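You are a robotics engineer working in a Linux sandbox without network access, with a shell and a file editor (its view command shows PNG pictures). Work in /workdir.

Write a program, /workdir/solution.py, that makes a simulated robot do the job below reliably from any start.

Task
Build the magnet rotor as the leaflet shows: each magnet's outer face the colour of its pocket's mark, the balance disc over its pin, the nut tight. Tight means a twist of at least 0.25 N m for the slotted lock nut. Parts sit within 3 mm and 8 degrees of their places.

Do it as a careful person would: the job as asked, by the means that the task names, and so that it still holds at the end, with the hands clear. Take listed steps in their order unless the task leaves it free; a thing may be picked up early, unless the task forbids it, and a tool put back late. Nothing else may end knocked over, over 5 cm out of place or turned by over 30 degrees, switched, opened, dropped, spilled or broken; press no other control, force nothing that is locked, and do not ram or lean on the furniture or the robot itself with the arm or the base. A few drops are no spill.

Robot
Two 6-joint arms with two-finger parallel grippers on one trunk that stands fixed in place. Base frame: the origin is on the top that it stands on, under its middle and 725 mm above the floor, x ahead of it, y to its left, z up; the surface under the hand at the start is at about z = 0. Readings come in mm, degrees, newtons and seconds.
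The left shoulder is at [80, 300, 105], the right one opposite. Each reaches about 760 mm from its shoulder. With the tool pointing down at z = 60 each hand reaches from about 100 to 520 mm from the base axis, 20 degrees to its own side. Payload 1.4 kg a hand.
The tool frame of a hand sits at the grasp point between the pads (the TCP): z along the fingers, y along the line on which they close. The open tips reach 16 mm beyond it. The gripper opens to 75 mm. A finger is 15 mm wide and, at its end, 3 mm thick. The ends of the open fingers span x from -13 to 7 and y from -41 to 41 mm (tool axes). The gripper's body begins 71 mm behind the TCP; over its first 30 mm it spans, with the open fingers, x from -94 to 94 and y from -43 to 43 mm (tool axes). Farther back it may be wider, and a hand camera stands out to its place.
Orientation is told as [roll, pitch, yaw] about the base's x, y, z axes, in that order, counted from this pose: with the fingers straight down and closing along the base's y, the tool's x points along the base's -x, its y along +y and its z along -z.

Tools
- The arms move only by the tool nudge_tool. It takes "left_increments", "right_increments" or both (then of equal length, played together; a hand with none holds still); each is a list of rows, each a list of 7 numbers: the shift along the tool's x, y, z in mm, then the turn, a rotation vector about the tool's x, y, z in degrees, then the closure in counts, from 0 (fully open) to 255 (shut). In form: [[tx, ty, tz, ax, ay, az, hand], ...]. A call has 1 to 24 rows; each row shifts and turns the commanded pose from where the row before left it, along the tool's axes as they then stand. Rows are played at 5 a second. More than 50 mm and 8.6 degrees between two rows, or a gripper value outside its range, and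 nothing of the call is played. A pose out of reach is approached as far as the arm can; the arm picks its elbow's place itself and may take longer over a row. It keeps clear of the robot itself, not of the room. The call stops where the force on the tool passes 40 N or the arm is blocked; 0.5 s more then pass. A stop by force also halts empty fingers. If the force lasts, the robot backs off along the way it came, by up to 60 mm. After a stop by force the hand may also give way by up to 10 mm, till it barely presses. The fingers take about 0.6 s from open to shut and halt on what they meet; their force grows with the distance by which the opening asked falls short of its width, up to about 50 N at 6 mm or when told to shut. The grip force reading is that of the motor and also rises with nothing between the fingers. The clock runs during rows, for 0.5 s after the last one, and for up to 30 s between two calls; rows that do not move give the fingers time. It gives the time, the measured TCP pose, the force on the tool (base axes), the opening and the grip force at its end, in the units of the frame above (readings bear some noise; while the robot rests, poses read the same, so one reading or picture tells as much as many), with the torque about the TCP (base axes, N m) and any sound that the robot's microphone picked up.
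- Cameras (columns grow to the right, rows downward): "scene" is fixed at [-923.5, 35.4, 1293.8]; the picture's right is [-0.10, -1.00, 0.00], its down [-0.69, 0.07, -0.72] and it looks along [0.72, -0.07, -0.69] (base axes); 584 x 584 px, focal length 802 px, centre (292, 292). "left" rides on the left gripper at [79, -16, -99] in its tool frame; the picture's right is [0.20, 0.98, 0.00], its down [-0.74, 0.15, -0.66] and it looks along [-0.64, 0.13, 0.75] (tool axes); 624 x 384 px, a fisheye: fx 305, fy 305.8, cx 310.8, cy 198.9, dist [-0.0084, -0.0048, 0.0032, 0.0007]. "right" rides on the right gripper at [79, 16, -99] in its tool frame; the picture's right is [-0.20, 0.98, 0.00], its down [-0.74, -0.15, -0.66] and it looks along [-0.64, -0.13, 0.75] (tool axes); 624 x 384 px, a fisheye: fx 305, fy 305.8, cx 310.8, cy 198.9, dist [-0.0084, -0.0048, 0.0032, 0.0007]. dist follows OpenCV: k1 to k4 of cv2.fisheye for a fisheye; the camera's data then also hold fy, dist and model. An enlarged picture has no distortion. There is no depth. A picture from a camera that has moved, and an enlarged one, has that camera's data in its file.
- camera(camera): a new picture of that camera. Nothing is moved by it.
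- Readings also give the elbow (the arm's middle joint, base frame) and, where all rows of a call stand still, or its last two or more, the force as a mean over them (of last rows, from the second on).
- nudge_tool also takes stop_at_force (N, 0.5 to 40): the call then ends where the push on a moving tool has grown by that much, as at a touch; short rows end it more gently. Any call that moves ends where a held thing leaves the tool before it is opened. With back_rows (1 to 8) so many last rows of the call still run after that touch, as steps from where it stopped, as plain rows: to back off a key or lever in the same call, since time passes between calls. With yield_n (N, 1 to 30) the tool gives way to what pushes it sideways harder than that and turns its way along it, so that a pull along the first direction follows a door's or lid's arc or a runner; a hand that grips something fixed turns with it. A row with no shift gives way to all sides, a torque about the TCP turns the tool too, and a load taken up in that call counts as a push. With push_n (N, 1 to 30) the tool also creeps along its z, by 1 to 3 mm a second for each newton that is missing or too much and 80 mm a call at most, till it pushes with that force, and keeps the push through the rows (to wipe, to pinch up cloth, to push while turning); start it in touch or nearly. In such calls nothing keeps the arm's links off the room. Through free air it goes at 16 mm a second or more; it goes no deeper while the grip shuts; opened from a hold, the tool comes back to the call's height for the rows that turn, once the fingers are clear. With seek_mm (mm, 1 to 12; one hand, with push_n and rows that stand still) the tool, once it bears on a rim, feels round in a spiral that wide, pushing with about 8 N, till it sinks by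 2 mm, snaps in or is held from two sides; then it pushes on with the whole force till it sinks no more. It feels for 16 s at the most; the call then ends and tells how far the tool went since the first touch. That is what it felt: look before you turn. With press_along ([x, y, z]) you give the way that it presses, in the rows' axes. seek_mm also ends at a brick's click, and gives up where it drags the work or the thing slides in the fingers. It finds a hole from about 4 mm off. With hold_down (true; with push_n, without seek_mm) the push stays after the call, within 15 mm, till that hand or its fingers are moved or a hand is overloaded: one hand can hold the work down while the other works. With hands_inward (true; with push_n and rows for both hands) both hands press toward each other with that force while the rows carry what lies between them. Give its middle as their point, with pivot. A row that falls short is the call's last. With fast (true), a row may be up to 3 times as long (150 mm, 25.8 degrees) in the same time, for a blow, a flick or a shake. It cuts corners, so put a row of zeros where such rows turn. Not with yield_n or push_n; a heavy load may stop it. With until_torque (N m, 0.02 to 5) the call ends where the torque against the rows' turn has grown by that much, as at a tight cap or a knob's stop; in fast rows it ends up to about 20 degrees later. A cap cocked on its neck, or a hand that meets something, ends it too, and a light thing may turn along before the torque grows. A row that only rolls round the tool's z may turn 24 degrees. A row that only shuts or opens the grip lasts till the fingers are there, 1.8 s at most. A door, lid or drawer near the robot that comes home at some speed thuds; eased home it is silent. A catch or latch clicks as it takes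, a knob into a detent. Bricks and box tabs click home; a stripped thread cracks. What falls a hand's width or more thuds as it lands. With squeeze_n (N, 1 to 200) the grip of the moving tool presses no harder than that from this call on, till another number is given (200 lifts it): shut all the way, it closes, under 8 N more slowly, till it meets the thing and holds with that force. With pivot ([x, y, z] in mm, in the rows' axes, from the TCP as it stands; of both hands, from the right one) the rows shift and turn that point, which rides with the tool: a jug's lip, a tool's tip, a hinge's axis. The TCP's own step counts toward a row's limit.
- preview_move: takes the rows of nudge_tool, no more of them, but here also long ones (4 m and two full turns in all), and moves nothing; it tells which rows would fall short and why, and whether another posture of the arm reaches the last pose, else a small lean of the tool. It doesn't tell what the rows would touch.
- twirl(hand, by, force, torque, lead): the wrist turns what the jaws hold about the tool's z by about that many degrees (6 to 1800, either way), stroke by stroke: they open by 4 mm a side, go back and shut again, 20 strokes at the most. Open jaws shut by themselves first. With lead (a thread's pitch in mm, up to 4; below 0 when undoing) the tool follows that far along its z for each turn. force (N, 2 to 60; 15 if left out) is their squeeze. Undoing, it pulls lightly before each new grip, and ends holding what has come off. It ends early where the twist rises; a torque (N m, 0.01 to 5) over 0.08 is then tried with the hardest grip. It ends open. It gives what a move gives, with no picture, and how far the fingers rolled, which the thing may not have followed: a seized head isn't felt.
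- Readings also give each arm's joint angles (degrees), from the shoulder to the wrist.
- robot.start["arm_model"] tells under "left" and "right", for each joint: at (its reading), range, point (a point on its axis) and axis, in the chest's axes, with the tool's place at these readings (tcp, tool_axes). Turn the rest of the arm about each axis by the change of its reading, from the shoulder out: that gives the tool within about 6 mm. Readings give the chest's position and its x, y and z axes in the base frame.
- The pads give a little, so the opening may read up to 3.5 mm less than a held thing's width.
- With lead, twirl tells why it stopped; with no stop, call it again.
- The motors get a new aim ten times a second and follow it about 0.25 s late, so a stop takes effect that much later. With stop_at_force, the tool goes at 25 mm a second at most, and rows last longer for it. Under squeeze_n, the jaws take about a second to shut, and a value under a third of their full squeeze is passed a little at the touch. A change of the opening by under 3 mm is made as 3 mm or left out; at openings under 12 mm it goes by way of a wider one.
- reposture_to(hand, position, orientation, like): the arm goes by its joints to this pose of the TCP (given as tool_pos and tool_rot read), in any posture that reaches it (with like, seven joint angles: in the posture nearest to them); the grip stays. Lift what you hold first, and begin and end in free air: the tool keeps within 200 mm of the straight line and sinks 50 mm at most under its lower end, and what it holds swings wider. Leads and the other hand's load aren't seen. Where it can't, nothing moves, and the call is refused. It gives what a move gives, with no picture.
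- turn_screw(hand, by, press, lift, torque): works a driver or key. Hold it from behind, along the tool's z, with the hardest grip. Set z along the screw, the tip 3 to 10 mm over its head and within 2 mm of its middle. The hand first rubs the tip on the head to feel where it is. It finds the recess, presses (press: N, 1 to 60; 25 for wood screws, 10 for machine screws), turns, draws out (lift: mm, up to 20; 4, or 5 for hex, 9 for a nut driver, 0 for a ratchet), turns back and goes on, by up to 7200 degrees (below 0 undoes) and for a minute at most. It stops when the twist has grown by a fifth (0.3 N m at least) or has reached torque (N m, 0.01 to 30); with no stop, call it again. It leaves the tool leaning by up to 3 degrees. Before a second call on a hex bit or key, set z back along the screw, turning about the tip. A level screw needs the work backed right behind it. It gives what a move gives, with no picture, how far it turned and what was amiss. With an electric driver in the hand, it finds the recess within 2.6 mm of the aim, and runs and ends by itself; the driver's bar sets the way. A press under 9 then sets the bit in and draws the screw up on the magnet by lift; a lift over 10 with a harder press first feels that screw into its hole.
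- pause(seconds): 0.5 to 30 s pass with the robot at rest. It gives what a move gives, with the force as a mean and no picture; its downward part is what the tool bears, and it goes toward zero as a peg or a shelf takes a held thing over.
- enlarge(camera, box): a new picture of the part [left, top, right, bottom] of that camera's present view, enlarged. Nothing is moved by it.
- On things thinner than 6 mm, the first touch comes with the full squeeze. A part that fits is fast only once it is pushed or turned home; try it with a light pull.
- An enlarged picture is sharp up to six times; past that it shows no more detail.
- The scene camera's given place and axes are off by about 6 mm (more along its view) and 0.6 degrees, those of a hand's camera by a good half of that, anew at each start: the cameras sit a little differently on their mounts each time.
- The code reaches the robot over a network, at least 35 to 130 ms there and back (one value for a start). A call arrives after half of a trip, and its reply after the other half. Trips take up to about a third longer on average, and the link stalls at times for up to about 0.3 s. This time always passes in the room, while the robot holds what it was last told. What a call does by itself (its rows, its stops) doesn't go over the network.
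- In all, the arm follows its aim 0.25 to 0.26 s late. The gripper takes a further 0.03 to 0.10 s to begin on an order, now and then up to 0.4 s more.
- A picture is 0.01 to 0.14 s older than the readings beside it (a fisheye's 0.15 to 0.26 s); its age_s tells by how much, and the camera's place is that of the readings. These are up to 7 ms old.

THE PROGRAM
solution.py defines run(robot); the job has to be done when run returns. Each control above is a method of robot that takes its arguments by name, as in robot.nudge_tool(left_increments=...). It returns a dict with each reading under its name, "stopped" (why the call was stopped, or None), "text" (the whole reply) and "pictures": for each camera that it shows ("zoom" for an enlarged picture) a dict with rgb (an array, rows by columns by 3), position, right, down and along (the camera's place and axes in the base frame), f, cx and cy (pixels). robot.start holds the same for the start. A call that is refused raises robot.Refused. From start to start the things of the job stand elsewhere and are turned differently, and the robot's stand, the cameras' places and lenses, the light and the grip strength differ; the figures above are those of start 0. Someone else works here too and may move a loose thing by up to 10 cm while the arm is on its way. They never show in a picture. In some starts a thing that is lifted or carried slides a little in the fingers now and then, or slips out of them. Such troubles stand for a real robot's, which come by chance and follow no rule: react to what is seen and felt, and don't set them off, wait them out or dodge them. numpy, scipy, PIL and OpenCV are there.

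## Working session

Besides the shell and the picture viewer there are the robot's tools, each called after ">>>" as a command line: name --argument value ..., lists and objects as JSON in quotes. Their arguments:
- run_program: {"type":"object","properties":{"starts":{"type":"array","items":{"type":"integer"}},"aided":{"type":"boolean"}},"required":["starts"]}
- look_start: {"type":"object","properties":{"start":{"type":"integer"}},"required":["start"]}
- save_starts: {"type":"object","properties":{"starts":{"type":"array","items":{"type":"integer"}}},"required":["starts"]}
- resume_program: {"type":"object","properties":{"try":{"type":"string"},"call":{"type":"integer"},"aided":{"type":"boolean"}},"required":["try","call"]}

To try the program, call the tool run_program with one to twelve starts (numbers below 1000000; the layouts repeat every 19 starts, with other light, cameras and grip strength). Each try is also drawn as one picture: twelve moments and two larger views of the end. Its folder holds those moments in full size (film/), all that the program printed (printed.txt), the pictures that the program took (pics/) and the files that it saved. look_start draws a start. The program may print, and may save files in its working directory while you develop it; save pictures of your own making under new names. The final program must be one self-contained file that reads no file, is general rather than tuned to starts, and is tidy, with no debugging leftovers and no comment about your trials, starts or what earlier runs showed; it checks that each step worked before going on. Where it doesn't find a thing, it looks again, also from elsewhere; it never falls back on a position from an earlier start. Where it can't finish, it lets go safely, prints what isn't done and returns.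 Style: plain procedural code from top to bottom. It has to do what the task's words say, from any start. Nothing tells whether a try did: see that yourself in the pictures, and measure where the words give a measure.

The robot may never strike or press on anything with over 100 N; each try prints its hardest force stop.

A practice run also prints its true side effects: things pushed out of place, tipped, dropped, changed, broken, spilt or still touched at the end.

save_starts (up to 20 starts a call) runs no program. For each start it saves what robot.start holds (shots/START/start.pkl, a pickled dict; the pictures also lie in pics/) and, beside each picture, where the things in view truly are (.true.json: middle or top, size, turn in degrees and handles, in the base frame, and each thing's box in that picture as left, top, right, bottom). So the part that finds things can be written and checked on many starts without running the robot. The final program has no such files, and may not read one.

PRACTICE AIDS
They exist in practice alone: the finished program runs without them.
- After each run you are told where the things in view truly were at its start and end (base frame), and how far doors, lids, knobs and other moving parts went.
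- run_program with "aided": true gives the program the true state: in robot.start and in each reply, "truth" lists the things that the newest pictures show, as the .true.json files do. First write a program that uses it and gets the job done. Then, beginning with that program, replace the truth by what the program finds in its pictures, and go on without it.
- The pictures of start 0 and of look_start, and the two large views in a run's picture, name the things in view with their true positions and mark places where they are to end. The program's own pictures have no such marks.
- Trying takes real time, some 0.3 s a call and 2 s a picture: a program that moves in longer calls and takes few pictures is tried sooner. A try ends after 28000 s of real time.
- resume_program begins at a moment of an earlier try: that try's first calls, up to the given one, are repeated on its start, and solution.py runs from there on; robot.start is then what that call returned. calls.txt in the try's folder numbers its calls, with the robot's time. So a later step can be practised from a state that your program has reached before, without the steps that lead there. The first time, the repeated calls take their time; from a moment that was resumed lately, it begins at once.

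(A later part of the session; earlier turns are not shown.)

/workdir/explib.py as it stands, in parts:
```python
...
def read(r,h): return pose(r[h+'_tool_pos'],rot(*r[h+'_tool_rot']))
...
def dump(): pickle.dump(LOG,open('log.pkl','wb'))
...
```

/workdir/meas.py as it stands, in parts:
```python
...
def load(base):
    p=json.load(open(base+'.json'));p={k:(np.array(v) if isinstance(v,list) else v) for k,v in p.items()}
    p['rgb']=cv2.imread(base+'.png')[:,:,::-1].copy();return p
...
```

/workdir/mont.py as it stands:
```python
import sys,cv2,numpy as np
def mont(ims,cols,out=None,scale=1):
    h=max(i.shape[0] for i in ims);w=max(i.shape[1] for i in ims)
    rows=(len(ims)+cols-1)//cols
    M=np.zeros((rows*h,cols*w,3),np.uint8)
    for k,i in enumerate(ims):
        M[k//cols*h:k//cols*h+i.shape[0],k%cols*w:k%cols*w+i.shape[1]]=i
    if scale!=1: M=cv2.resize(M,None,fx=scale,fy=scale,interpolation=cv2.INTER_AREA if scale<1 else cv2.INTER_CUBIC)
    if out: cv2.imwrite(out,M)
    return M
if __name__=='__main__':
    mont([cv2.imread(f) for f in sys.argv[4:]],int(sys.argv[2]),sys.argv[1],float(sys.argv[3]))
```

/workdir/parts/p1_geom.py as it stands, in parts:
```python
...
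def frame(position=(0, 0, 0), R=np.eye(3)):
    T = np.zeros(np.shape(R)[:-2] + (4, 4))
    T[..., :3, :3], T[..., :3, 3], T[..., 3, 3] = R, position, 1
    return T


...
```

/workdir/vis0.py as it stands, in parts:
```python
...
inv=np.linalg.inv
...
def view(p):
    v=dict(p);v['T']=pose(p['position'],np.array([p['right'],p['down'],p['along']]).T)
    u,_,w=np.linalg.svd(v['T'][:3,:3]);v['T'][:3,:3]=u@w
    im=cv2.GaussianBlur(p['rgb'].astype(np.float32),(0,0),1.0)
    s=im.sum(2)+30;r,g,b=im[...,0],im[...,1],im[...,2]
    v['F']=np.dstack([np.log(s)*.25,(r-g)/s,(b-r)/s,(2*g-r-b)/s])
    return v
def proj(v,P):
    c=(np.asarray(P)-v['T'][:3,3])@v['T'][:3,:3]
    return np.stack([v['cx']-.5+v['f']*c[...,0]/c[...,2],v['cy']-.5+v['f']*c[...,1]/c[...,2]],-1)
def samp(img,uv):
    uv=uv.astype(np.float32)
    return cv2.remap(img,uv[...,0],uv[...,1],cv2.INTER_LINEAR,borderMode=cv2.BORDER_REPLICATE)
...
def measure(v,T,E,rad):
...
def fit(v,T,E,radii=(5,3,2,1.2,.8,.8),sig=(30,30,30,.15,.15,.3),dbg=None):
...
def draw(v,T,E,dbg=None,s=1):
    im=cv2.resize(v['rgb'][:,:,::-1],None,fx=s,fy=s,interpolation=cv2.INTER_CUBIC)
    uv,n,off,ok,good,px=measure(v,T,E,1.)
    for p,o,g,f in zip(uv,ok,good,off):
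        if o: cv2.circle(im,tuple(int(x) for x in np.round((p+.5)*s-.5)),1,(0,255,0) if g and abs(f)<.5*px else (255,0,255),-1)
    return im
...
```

View /workdir/tmp/a.png

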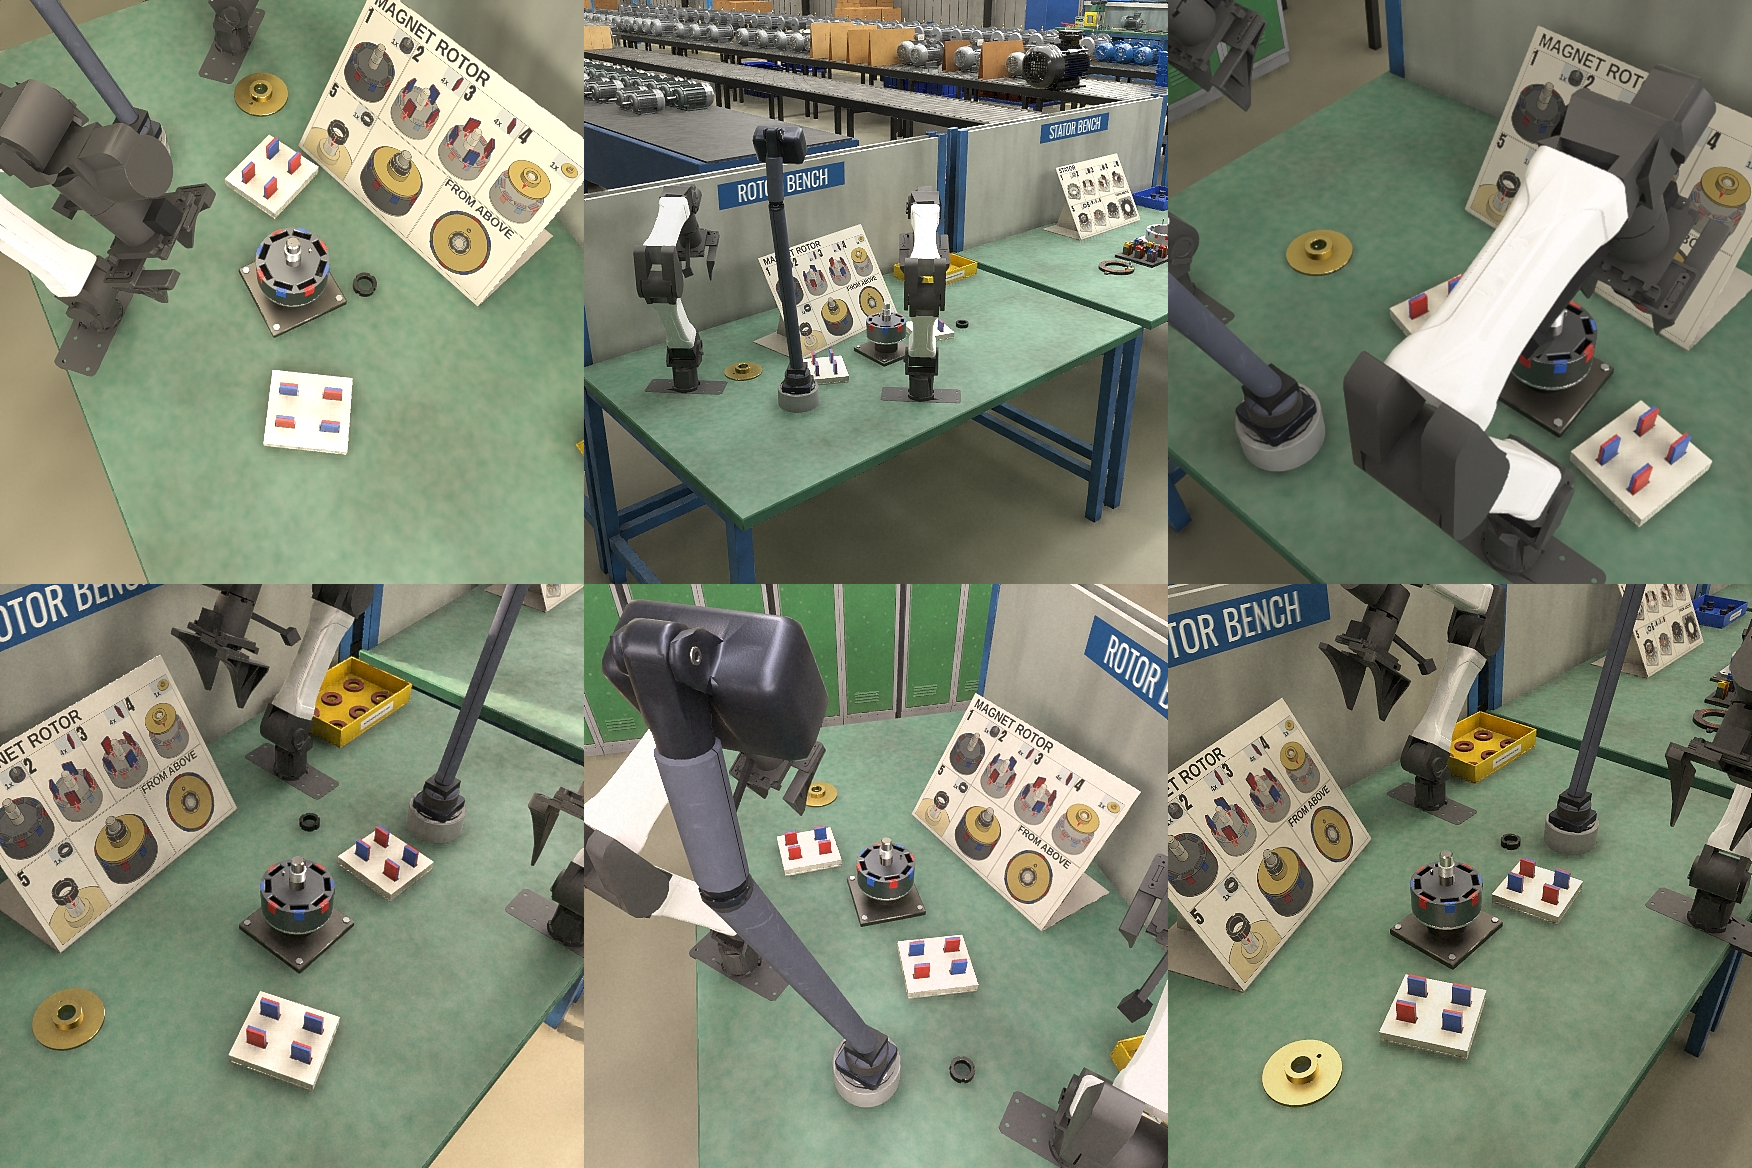

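View /workdir/runs/010_start106/film.png

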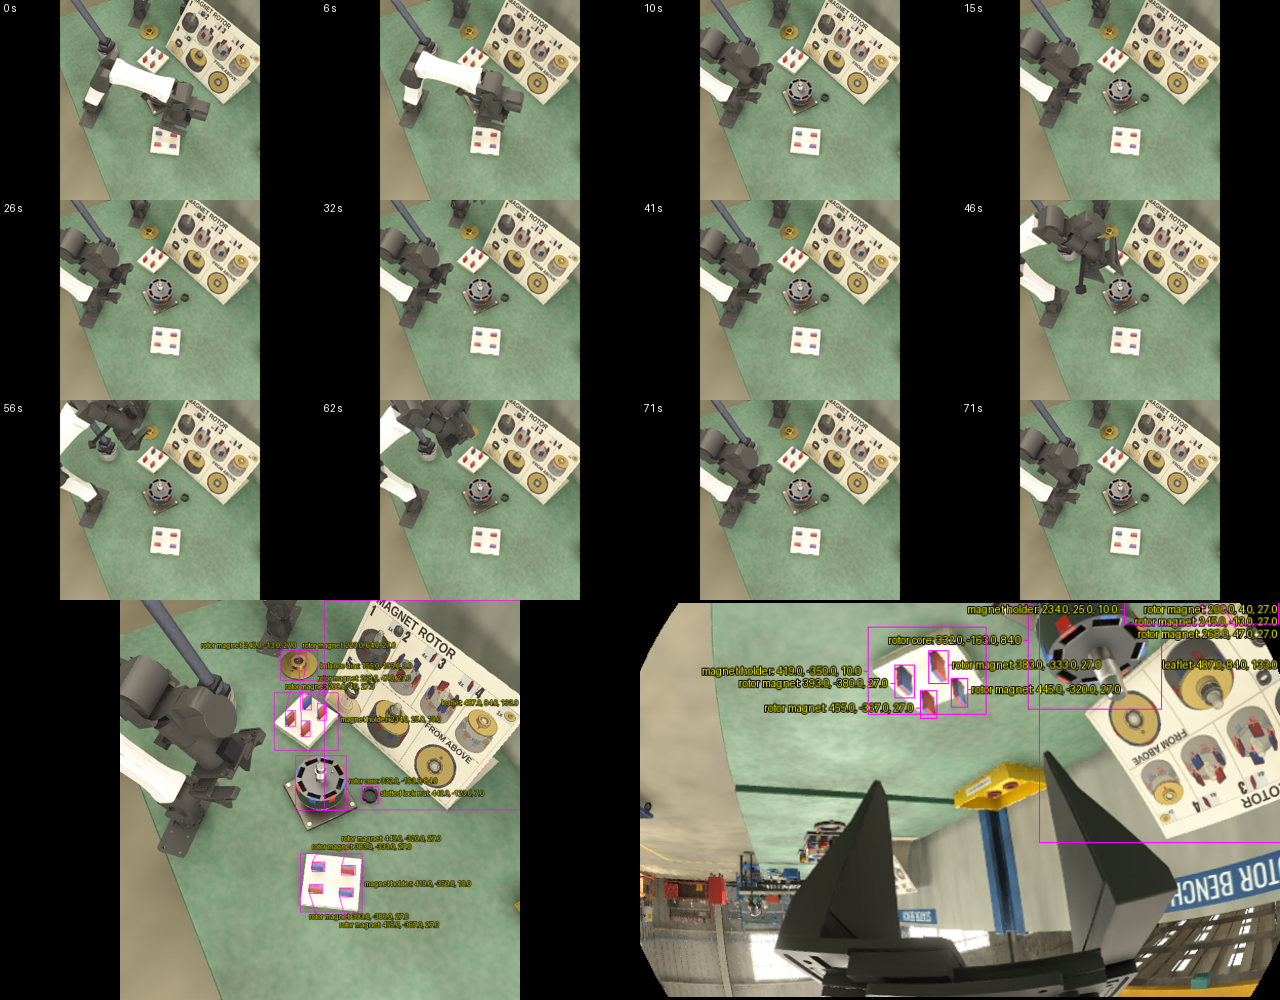

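```bash
cd /workdir && cat runs/010_start106/calls.txt | cut -c1-150 | head -14; python3 - <<'E'
import pickle,numpy as np
for s in range(19):
    r=pickle.load(open(f'shots/{s}/start.pkl','rb'))
    print(s,r['left_tool_pos'],r['left_tool_rot'],r['right_tool_pos'],r['right_tool_rot'])
L=pickle.load(open('runs/010_start106/log.pkl','rb'))
for t,r,l in L:
    print(t,l['time'],[ (x['centre'],x['yaw']) for x in r.get('truth',[]) if x['name']=='leaflet'])
E
```

```text
1 1.2 s nudge_tool
2 3.4 s nudge_tool
3 4.4 s nudge_tool
4 4.4 s enlarge
5 5.7 s nudge_tool
6 9.0 s nudge_tool
7 10.0 s nudge_tool
8 10.1 s enlarge
9 10.1 s camera
10 15.3 s nudge_tool
11 16.3 s nudge_tool
12 16.4 s camera
13 19.1 s nudge_tool
14 20.1 s nudge_tool
0 [305.2, 295.9, 177.5] [-0.6, -28.4, 0.1] [396.5, -296.0, 124.5] [0.4, 0.9, -0.2]
1 [305.4, 295.7, 122.6] [-0.5, -0.1, -0.1] [397.1, -296.0, 124.6] [0.3, 0.8, 0.1]
2 [303.8, 296.0, 136.7] [-0.4, 0.5, 0.1] [398.6, -295.1, 124.3] [0.5, 0.5, 0.0]
3 [396.3, 295.3, 121.2] [-0.5, 0.5, 0.1] [387.3, -221.0, 124.2] [0.2, 1.0, 0.2]
4 [304.4, 295.7, 131.4] [-0.4, 0.3, 0.0] [396.4, -295.3, 124.6] [0.5, 1.0, 0.0]
5 [305.0, 296.4, 128.1] [-0.3, 0.2, 0.1] [163.3, -541.3, 127.7] [-0.6, 0.3, -0.1]
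6 [299.6, 242.7, 121.9] [-0.5, -0.3, 0.0] [396.4, -296.3, 124.2] [0.3, 1.0, -0.2]
7 [395.6, 295.7, 122.0] [-0.4, 0.6, 0.1] [397.9, -295.9, 124.8] [0.4, 0.6, -0.2]
8 [305.3, 295.7, 177.4] [-0.5, -28.5, -0.1] [397.5, -295.0, 124.3] [0.5, 0.8, -0.1]
9 [300.4, 296.6, 147.0] [-0.3, 1.3, 0.0] [398.4, -295.1, 124.3] [0.4, 0.7, 0.0]
10 [304.4, 296.5, 128.1] [-0.3, 0.2, 0.1] [396.8, -295.4, 124.5] [0.4, 1.0, 0.0]
11 [304.1, 298.0, 128.2] [0.4, 0.2, 0.1] [396.8, -295.8, 124.3] [0.4, 1.0, -0.1]
12 [305.1, 295.4, 126.0] [-0.5, 0.1, 0.0] [396.8, -295.8, 127.9] [0.4, 0.4, -0.1]
13 [397.1, 295.6, 121.5] [-0.4, 0.3, 0.1] [387.2, -221.0, 124.5] [0.1, 0.9, 0.2]
14 [396.7, 295.7, 121.0] [-0.3, 0.4, 0.1] [387.5, -220.9, 124.4] [0.2, 0.9, 0.2]
15 [305.5, 295.4, 177.7] [-0.7, -28.5, 0.1] [396.8, -295.2, 124.4] [0.5, 1.0, -0.2]
16 [384.9, 221.2, 141.2] [-0.3, 1.0, -0.1] [397.5, -297.0, 129.2] [0.3, 0.0, 0.0]
17 [395.7, 295.4, 123.4] [-0.3, 0.7, 0.0] [304.4, -295.8, 127.0] [0.4, 0.5, 0.0]
18 [396.3, 294.7, 126.1] [-0.6, 0.5, 0.0] [384.5, -221.7, 129.0] [0.1, 1.3, 0.1]
scene0 0.0 []
fingleft 4.4 [([487.0, 84.0, 133.0], -29.0)]
fingright 10.0 [([487.0, 84.0, 133.0], -29.0)]
scene 10.0 [([487.0, 84.0, 133.0], -29.0)]
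survleft 16.3 [([487.0, 84.0, 133.0], -29.0)]
survleft 20.1 [([487.0, 84.0, 133.0], -29.0)]
survleft 31.6 [([487.0, 84.0, 133.0], -29.0)]
survleft 35.4 [([487.0, 84.0, 133.0], -29.0)]
survright 46.8 [([487.0, 84.0, 133.0], -29.0)]
survright 50.6 [([487.0, 84.0, 133.0], -29.0)]
survright 62.0 [([487.0, 84.0, 133.0], -29.0)]
survright 65.8 [([487.0, 84.0, 133.0], -29.0)]
```

```bash
cd /workdir
cat > t8.py <<'E'
import pickle,glob,cv2,numpy as np
from mont import mont
ims=[]
for s in (95,98,101,106,109,113):
    L=pickle.load(open(glob.glob(f'runs/*_start{s}/log.pkl')[0],'rb'))
    ims+=[list(l[1]['pictures'].values())[0]['rgb'][:,:,::-1] for l in L if l[0].startswith('fing')]
mont(ims,4,'tmp/a.png',.7)
E
python3 t8.py
```

```text
(no output)
```

View /workdir/tmp/a.png

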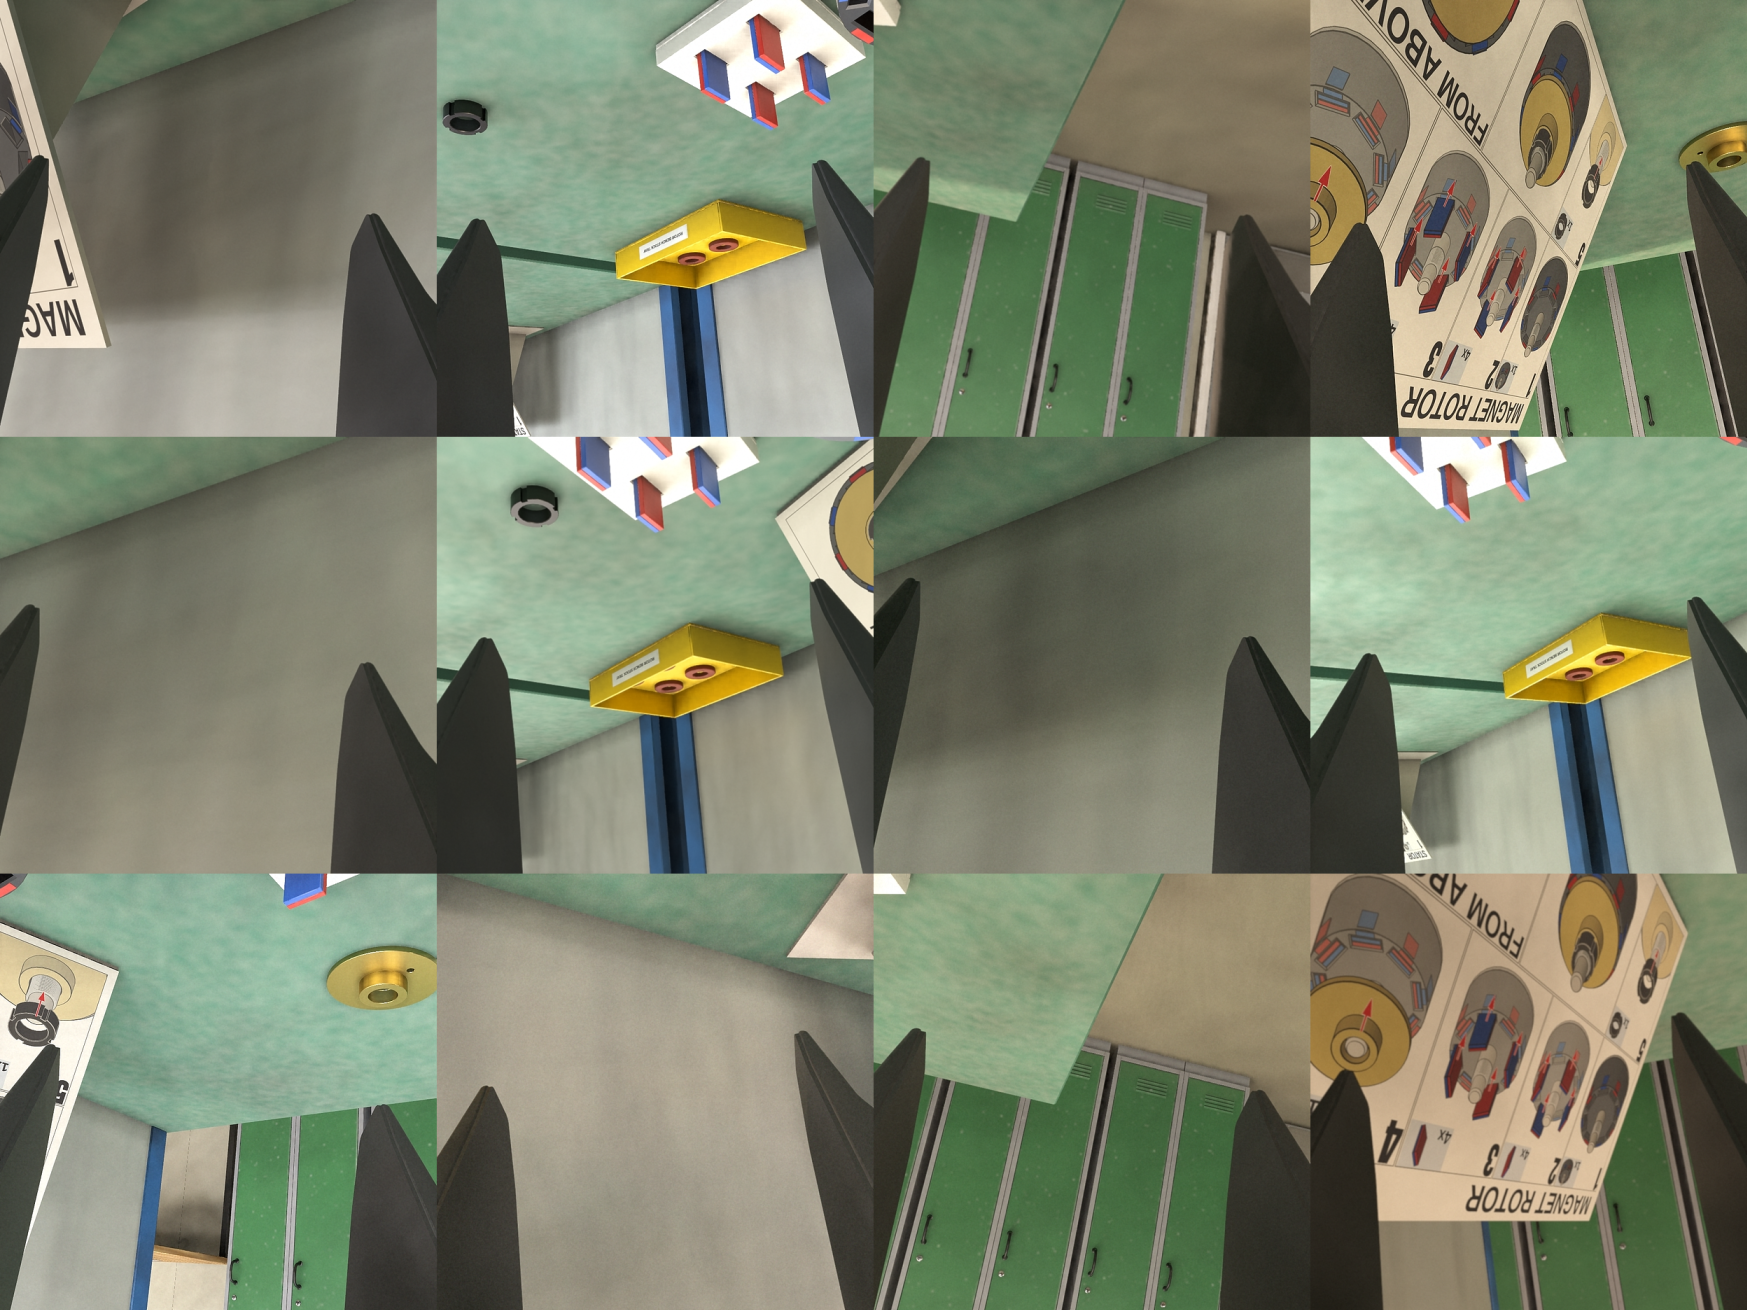

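```bash
cd /workdir && cat > t8.py <<'E'
import pickle,glob,cv2,numpy as np
from mont import mont
ims=[]
for s in (109,95):
    L=pickle.load(open(glob.glob(f'runs/*_start{s}/log.pkl')[0],'rb'))
    im=[list(l[1]['pictures'].values())[0]['rgb'][:,:,::-1] for l in L if l[0]=='fingright'][0]
    im=np.clip(255*(im/255.)**.55,0,255).astype(np.uint8)
    ims+=[im[270:470,0:200],im[190:390,424:624]]
mont(ims,4,'tmp/a.png',2.2)
E
python3 t8.py
```

```text
(no output)
```

View /workdir/tmp/a.png

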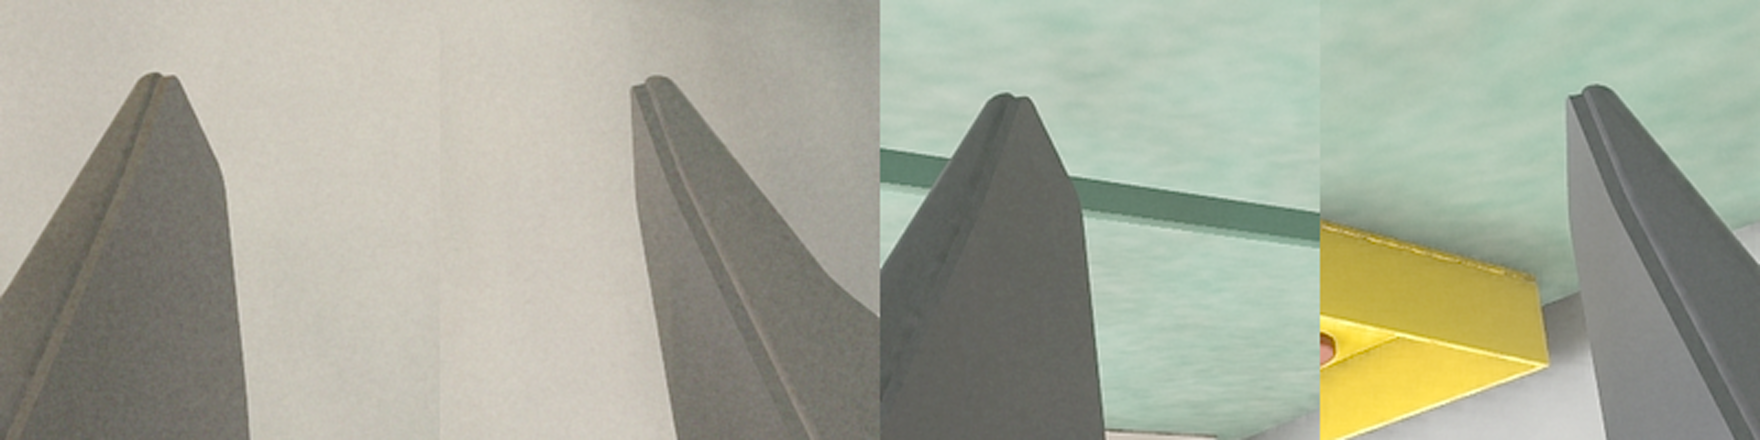

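```bash
cd /workdir && cat > t9.py <<'E'
import pickle,glob,cv2,numpy as np,sys
sys.path.insert(0,'parts')
from p1_geom import *
import vis0
from explib import read
np.set_printoptions(precision=2,suppress=True,linewidth=170)
V=[]
for s in range(95,114):
    L=pickle.load(open(glob.glob(f'runs/*_start{s}/log.pkl')[0],'rb'))
    for t,r,l in L:
        if t.startswith('fing'):
            h=t[4:];v=vis0.view(list(r['pictures'].values())[0]);v['T']=inv(read(l,h))@v['T'];v['h']=h;v['w']=l[h+'_width'];v['s']=s;V.append(v)
for h in('left','right'):
    T=np.array([v['T'] for v in V if v['h']==h]);print(h,T[:,:3,3].mean(0),T[:,:3,3].std(0),'\n',T[:,:3,:3].mean(0).T.round(4).tolist(),T[:,:3,:3].std(0).max())
print([v['w'] for v in V]);print([round(v['f']) for v in V])
v=[v for v in V if v['s']==109 and v['h']=='right'][0]
def back(u,ax,c):
    d=v['T'][:3,:3]@[(u[0]-v['cx']+.5)/v['f'],(u[1]-v['cy']+.5)/v['f'],1];o=v['T'][:3,3];return o+d*(c-o[ax])/d[ax]
for u in [(176,77),(222,172),(226,195),(249,440)]: print('in',back((u[0]/2.2,270+u[1]/2.2),1,-37.5))
for u in [(631,88),(635,190),(638,210),(676,440)]: print('in2',back((424+(u[0]-440)/2.2,190+u[1]/2.2),1,37.5))
for u in [(155,72),(138,82),(0,298)]: print('out',back((u[0]/2.2,270+u[1]/2.2),0,7))
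for u in [(655,75),(672,83),(830,274),(880,316)]: print('out2',back((424+(u[0]-440)/2.2,190+u[1]/2.2),0,7))
pickle.dump(V,open('tmp/fing.pkl','wb'))
E
python3 t9.py
```

```text
left [ 78.89 -16.3  -99.2 ] [0.62 0.21 0.81] 
 [[0.203, 0.9792, 0.0001], [-0.7387, 0.1532, -0.6564], [-0.6428, 0.1332, 0.7544]] 0.001143075703813709
right [ 79.47  16.47 -99.  ] [0.49 0.81 0.28] 
 [[-0.2029, 0.9792, 0.0], [-0.7387, -0.1531, -0.6564], [-0.6427, -0.1332, 0.7544]] 0.0010112239483149395
[74.9, 74.9, 75.0, 75.0, 75.0, 75.0, 75.0, 75.0, 75.0, 75.0, 75.0, 75.0, 75.0, 75.0, 75.0, 75.0, 75.0, 75.0, 75.0, 75.0, 74.9, 74.9, 75.0, 75.0, 75.0, 75.0, 75.0, 75.0, 75.0, 75.0, 75.0, 75.0, 75.0, 75.0, 74.9, 74.9, 74.9, 74.9]
[827, 827, 827, 827, 827, 827, 827, 827, 827, 827, 827, 827, 827, 827, 827, 827, 827, 827, 827, 827, 827, 827, 827, 827, 827, 827, 827, 827, 827, 827, 827, 827, 827, 827, 827, 827, 827, 827]
in [  8.2  -37.5   13.11]
in [ -1.25 -37.5   13.25]
in [ -2.69 -37.5   12.12]
in [-15.16 -37.5   -2.67]
in2 [-10.81  37.5   42.65]
in2 [-22.35  37.5   43.42]
in2 [-23.84  37.5   42.28]
in2 [-39.47  37.5   27.28]
out [  7.   -40.38  16.21]
out [  7.   -41.54  15.23]
out [  7.   -45.88  -8.26]
out2 [ 7.   35.02 15.85]
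out2 [ 7.   35.93 14.42]
out2 [ 7.   40.52 -9.55]
out2 [  7.    42.16 -14.13]
```

```bash
cd /workdir && cat > t10.py <<'E'
import pickle,cv2,numpy as np,sys
sys.path.insert(0,'parts')
from p1_geom import *
import vis0
from mont import mont
np.set_printoptions(precision=2,suppress=True,linewidth=170)
V=pickle.load(open('tmp/fing.pkl','rb'))
for v in V:
    v['T'][:3,3]=[79,16.3 if v['h']=='right' else -16.3,-99]
# params: A(x,z) B(x,z) B2 C(x) ; tip(t,z) ; D(t,z) E(t) 
p0=np.array([6.5,15.5,-4,15.5,-5.5,14,-18,2.2,16,3.6,14.5,8.2])
def lines(p):
    return [((p[0],0,p[1]),(p[2],0,p[3]),(0,0,-1),5),((p[4],0,p[5]),(p[6],0,-2),(1,0,0),8),
      ((7,p[7]-.5,p[8]),(7,p[7]+.5,p[8]),(0,0,-1),3),((7,p[9],p[10]),(7,p[11],-8),(0,-1,0),10)]
def model(p,w=75):
    out=[]
    for s in(-1,1):
        for i,(a,b,n,k) in enumerate(lines(p)):
            a,b,n=[np.array(x,float)*[1,s,1] for x in(a,b,n)];t=(b-a)/norm(b-a)
            for u in (np.arange(k)+1)/(k+1): out.append([*(a+(b-a)*u+[0,s*w/2,0]),*t,*n,.6,0,-.8,-1,0,0,0,i+(4 if s>0 else 0)])
    return np.array(out)
p=p0.copy();Ts=[]
for v in V:
    E=model(p);best=(-9,)
    g=np.arange(-9,9.1,1.);
    G=np.array(np.meshgrid(g,g,np.arange(-8,8.1,2))).reshape(3,-1).T@v['T'][:3,:3].T
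    F=v['F'][...,0]
    a=vis0.samp(F,vis0.proj(v,G[:,None]+E[:,:3]+E[:,6:9]*1.0));b=vis0.samp(F,vis0.proj(v,G[:,None]+E[:,:3]-E[:,6:9]*1.0))
    sc=np.clip(b-a,-.1,.1).mean(1);T=frame(G[sc.argmax()]);Ts.append(T)
for it in range(6):
    obs=[]
    for i,v in enumerate(V):
        E=model(p);T,q=vis0.fit(v,Ts[i],E,radii=(2,1.2,.8),sig=(9,9,9,1e-4,1e-4,1e-4));Ts[i]=T
        uv,n,off,ok,good,px=vis0.measure(v,T,E,1.2);obs.append((uv+n*off[:,None],n,ok&good,px,q))
    def res(x):
        E=model(x[:12]);t=x[12:].reshape(-1,3)
        return np.concatenate([((o[0]-vis0.proj(v,E[:,:3]+t[i]))*o[1]).sum(1)[o[2]]/o[3]/.1 for i,(v,o) in enumerate(zip(V,obs))]+[(x[:12]-p0)/3,t.ravel()/3,[(x[8]-16)*100]])
    s=least_squares(res,np.r_[p,np.array([T[:3,3] for T in Ts]).ravel()],loss='soft_l1');p=s.x[:12];t=s.x[12:].reshape(-1,3);Ts=[frame(a) for a in t]
    print(p,np.median(np.abs(s.fun))*.1,t.mean(0),t.std(0),min(o[4] for o in obs))
for v,a,o in zip(V,t,obs): print(v['s'],v['h'][0],a,round(o[4],2),end=' | ')
mont([vis0.draw(V[i],Ts[i],model(p))[150:520] for i in(0,1,6,7,29,37)],3,'tmp/a.png',.9)
E
python3 t10.py
```

```text
[  3.33  16.12  -7.53  15.98  -5.61  14.43 -19.9    0.7   16.     7.99 -10.3    6.94] 0.042683402478116625 [-0.14 -0.26 -0.84] [3.33 1.94 3.55] 0.7450980392156863
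[  4.45  17.65  -1.72  15.8   -6.3   14.84 -20.91   2.42  16.    -2.99  12.55   7.05] 0.04593156229153186 [ 0.05 -0.28 -1.8 ] [3.31 1.94 3.55] 0.7222222222222222
[  6.58  18.61  -3.9   17.67  -7.06  15.76 -22.37   2.17  16.    -2.81  12.21   7.62] 0.05467273441547556 [ 0.81 -0.27 -2.71] [3.29 1.93 3.53] 0.5294117647058824
[  7.07  17.84  -3.76  18.05  -7.14  15.66 -22.12   1.81  16.    -3.12  16.25   7.69] 0.06575663666534746 [ 0.71 -0.27 -2.73] [3.3  1.93 3.54] 0.56
[  6.82  15.98  -3.77  16.28  -5.77  14.35 -19.7    1.8   16.   -92.58 232.35   6.76] 0.06321499245926478 [-0.2  -0.27 -0.9 ] [3.33 1.93 3.53] 0.5306122448979592
[  6.46  17.07  -3.96  17.09  -6.66  14.99 -21.47   2.37  16.    -2.9   12.28   7.46] 0.04733369064834468 [ 0.54 -0.27 -1.85] [3.3  1.94 3.56] 0.4782608695652174
95 l [ 0.68 -1.48 -2.86] 0.72 | 95 r [ 2.69 -0.69 -7.1 ] 0.65 | 96 l [ 0.62  2.38 -3.91] 0.7 | 96 r [-1.9  -1.98 -1.58] 0.64 | 97 l [-4.37  2.93  5.35] 0.65 | 97 r [-0.12  1.3   2.89] 0.67 | 98 l [-1.35 -0.21 -0.43] 0.65 | 98 r [-0.04  0.45 -5.03] 0.63 | 99 l [-2.31  3.37 -2.9 ] 0.62 | 99 r [ 7.39  0.56 -4.14] 0.7 | 100 l [-2.12 -1.62  0.26] 0.68 | 100 r [-4.18  0.99  0.76] 0.67 | 101 l [-1.1  -2.89 -5.65] 0.7 | 101 r [ 3.55  0.27 -1.03] 0.71 | 102 l [ 4.15 -3.61 -4.79] 0.71 | 102 r [ 1.84 -1.12 -2.96] 0.59 | 103 l [-1.27 -0.25  1.34] 0.7 | 103 r [ 2.34 -0.68 -0.75] 0.69 | 104 l [0.67 0.35 0.93] 0.7 | 104 r [ 4.43 -0.39 -3.34] 0.6 | 105 l [ 0.47 -2.7  -3.67] 0.72 | 105 r [-1.05  0.84  5.22] 0.65 | 106 l [ 4.09 -1.89 -2.33] 0.71 | 106 r [-1.46  0.96 -1.2 ] 0.57 | 107 l [-2.43 -0.58  1.23] 0.66 | 107 r [-1.35 -2.21  1.13] 0.63 | 108 l [ 6.36 -2.14 -7.08] 0.62 | 108 r [ 4.8   0.02 -6.37] 0.71 | 109 l [-1.91  1.24 -5.24] 0.6 | 109 r [-2.31 -2.68  2.96] 0.68 | 110 l [  6.08  -2.84 -10.16] 0.71 |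 110 r [ 1.05  1.22 -3.67] 0.48 | 111 l [-3.94  0.77  1.38] 0.67 | 111 r [ 3.89 -0.66 -5.2 ] 0.71 | 112 l [-6.78  5.92  1.38] 0.65 | 112 r [-2.07 -0.31  2.19] 0.7 | 113 l [ 2.75 -0.18 -6.11] 0.72 | 113 r [ 4.68 -2.85  0.11] 0.53 | 
```

```bash
cd /workdir && python3 - <<'E'
s=open('t10.py').read()
s=s.replace("p0=np.array([6.5,15.5,-4,15.5,-5.5,14,-18,2.2,16,3.6,14.5,8.2])","p0=np.array([15.5,15.5,-6.3,-18,3.9,8.2,2.2,7,16,0,0,0])")
a=s.index("    return [((p[0]");b=s.index("def model")
s=s[:a]+"""    return [((6,0,p[0]),(-3.5,0,p[1]),(0,0,-1),5),((p[2],0,13),(p[3],0,-2),(1,0,0),8),
      ((p[7],p[6]-.6,p[8]),(p[7],p[6]+.6,p[8]),(0,0,-1),3),((7,p[4],13),(7,p[5],-8),(0,-1,0),10)]
"""+s[b:]
s=s.replace("[(x[8]-16)*100]","[(x[8]-16)*100,(x[6]-2.2)*10]")
open('t10.py','w').write(s)
E
python3 t10.py
```

```text
[ 16.05  15.98  -6.88 -19.91   3.12   6.86   2.2    6.9   16.    -0.     0.     0.  ] 0.04329373492716511 [-0.07 -0.26 -0.8 ] [3.33 1.94 3.55] 0.75
[ 15.73  15.74  -6.67 -19.66   3.07   6.81   2.2    6.67  16.     0.     0.    -0.  ] 0.04280116742169957 [-0.04 -0.26 -0.5 ] [3.32 1.93 3.54] 0.82
[ 15.71  15.73  -6.62 -19.68   3.07   6.81   2.2    6.69  16.     0.     0.    -0.  ] 0.042407180864174 [-0.05 -0.26 -0.48] [3.33 1.93 3.54] 0.82
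[ 15.7   15.72  -6.62 -19.68   3.07   6.8    2.2    6.69  16.     0.     0.    -0.  ] 0.042054627169065543 [-0.05 -0.26 -0.47] [3.33 1.93 3.54] 0.82
[ 15.71  15.73  -6.62 -19.69   3.08   6.81   2.2    6.69  16.    -0.    -0.     0.  ] 0.04223683525802454 [-0.05 -0.26 -0.48] [3.33 1.93 3.54] 0.82
[ 15.71  15.73  -6.62 -19.68   3.08   6.81   2.2    6.69  16.     0.     0.     0.  ] 0.04207052932310098 [-0.05 -0.26 -0.48] [3.33 1.93 3.54] 0.82
95 l [ 0.08 -1.46 -1.47] 1.0 | 95 r [ 2.17 -0.7  -5.64] 0.94 | 96 l [ 0.01  2.38 -2.54] 1.0 | 96 r [-2.6  -1.99 -0.19] 0.98 | 97 l [-5.1   2.93  6.71] 0.96 | 97 r [-0.78  1.3   4.3 ] 0.96 | 98 l [-1.99 -0.18  0.98] 0.96 | 98 r [-0.52  0.54 -3.66] 1.0 | 99 l [-2.9   3.39 -1.49] 0.94 | 99 r [ 6.92  0.63 -2.66] 0.98 | 100 l [-2.75 -1.66  1.61] 1.0 | 100 r [-4.68  0.99  2.11] 0.98 | 101 l [-1.72 -2.9  -4.3 ] 1.0 | 101 r [2.9  0.2  0.39] 0.96 | 102 l [ 3.63 -3.58 -3.42] 1.0 | 102 r [ 1.28 -1.03 -1.62] 0.92 | 103 l [-1.99 -0.24  2.77] 1.0 | 103 r [ 1.7  -0.71  0.65] 0.98 | 104 l [0.03 0.38 2.34] 1.0 | 104 r [ 3.85 -0.43 -1.93] 0.9 | 105 l [-0.17 -2.72 -2.29] 1.0 | 105 r [-1.65  0.81  6.62] 0.94 | 106 l [ 3.47 -1.84 -0.94] 1.0 | 106 r [-2.01  0.95  0.15] 0.87 | 107 l [-3.07 -0.61  2.59] 1.0 | 107 r [-2.02 -2.21  2.52] 0.94 | 108 l [ 5.77 -2.11 -5.75] 0.94 | 108 r [ 4.29  0.09 -4.97] 1.0 | 109 l [-2.38  1.16 -3.59] 0.96 | 109 r [-2.84 -2.68  4.33] 1.0 | 110 l [ 5.56 -2.81 -8.77] 1.0 | 110 r [ 0.25  1.29 -2.4 ] 0.82 | 111 l [-4.59  0.86  2.75] 0.98 | 111 r [ 3.3  -0.71 -3.75] 0.98 | 112 l [-7.31  5.89  2.75] 0.96 | 112 r [-2.62 -0.27  3.53] 1.0 | 113 l [ 2.29 -0.23 -4.7 ] 1.0 | 113 r [ 4.27 -2.57  0.83] 0.83 | 
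```

View /workdir/tmp/a.png

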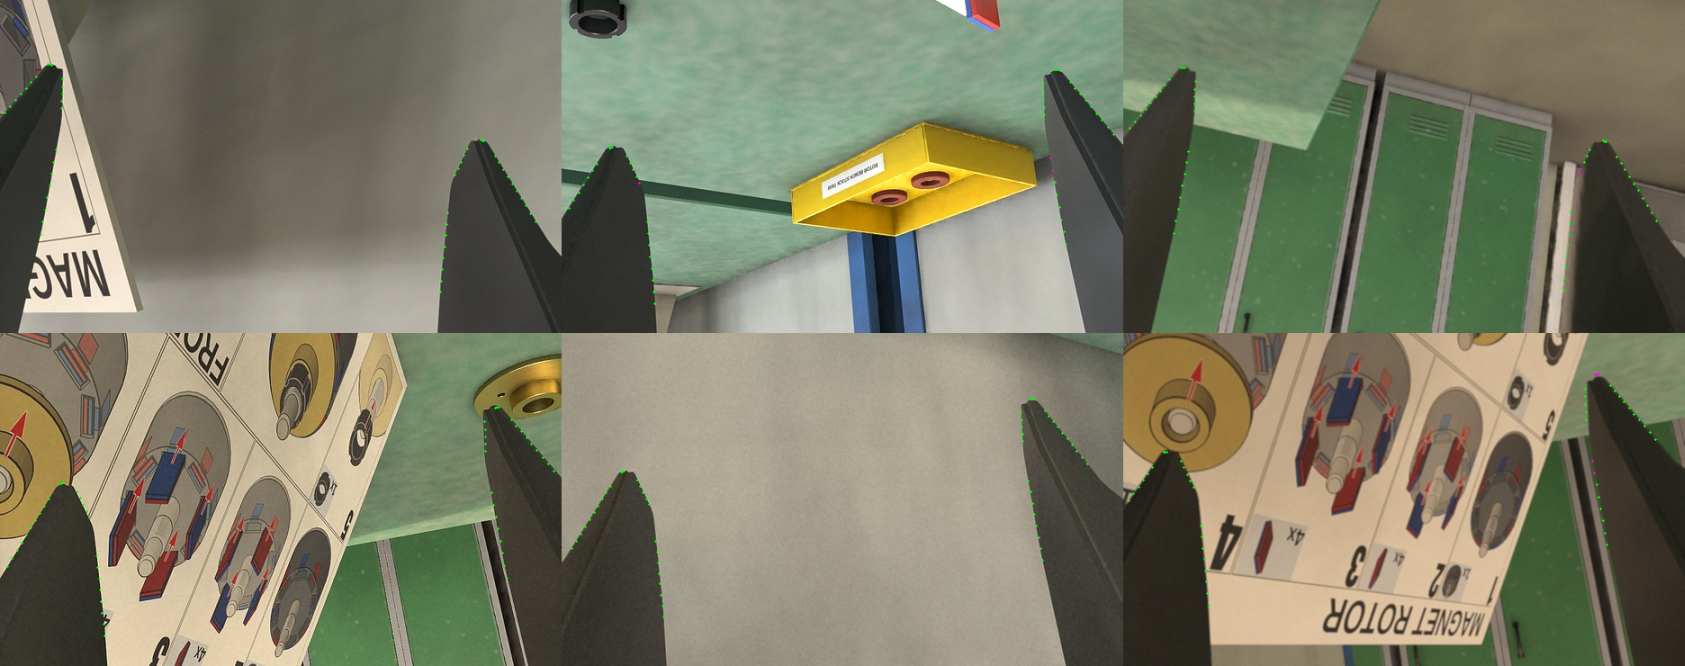

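```bash
cd /workdir
ls runs/006_start6/pics | head -12; python3 mont.py tmp/a.png 3 1 runs/006_start6/pics/00[1-3]_zoom.png
```

```text
000_left.json
000_left.png
000_right.json
000_right.png
000_scene.json
000_scene.png
002_zoom.json
002_zoom.png
003_zoom.json
003_zoom.png
005_zoom.json
005_zoom.png
```

View /workdir/tmp/a.png

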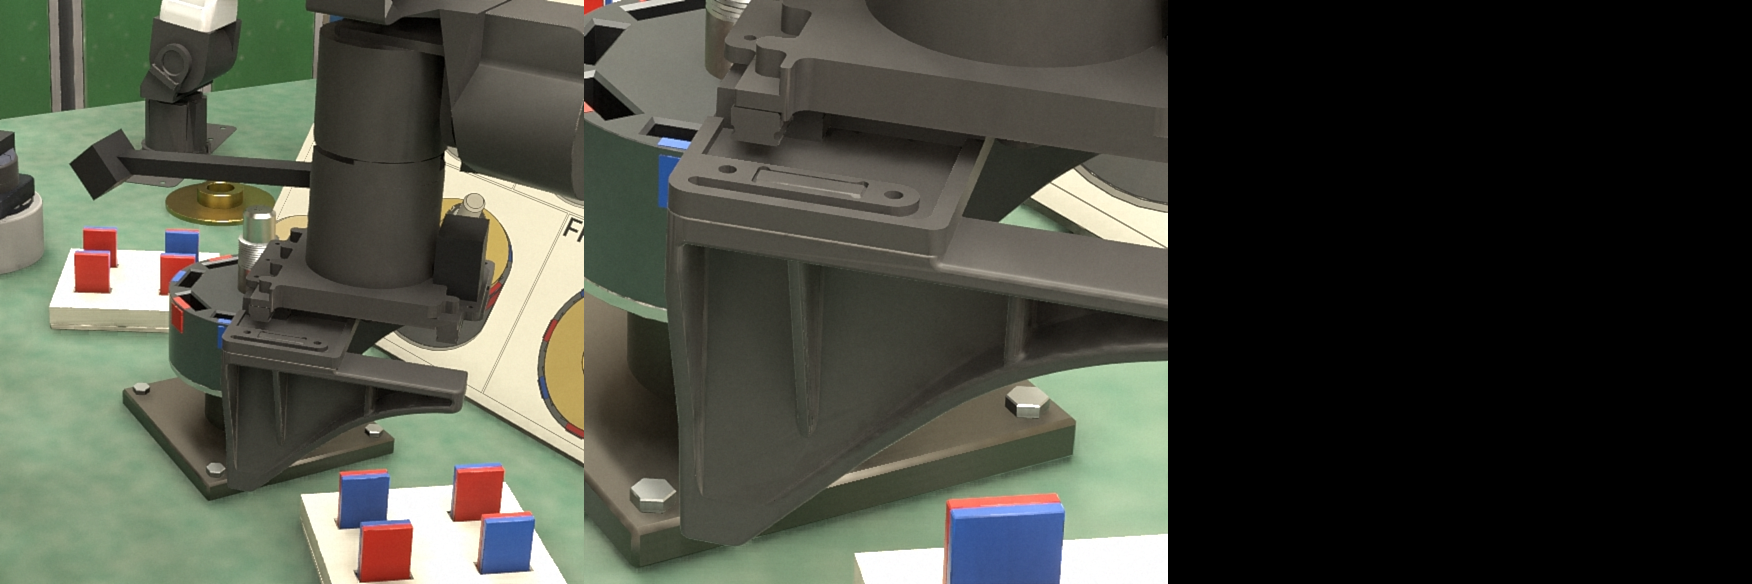

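```bash
cd /workdir && cat > t8.py <<'E'
import pickle,glob,cv2,numpy as np
from mont import mont
ims=[]
for s in (107,113):
    L=pickle.load(open(glob.glob(f'runs/*_start{s}/log.pkl')[0],'rb'))
    ims+=[list(l[1]['pictures'].values())[0]['rgb'][:,:,::-1] for l in L if l[0].startswith('surv')]
mont(ims,4,'tmp/a.png',.72)
E
python3 t8.py
```

```text
(no output)
```

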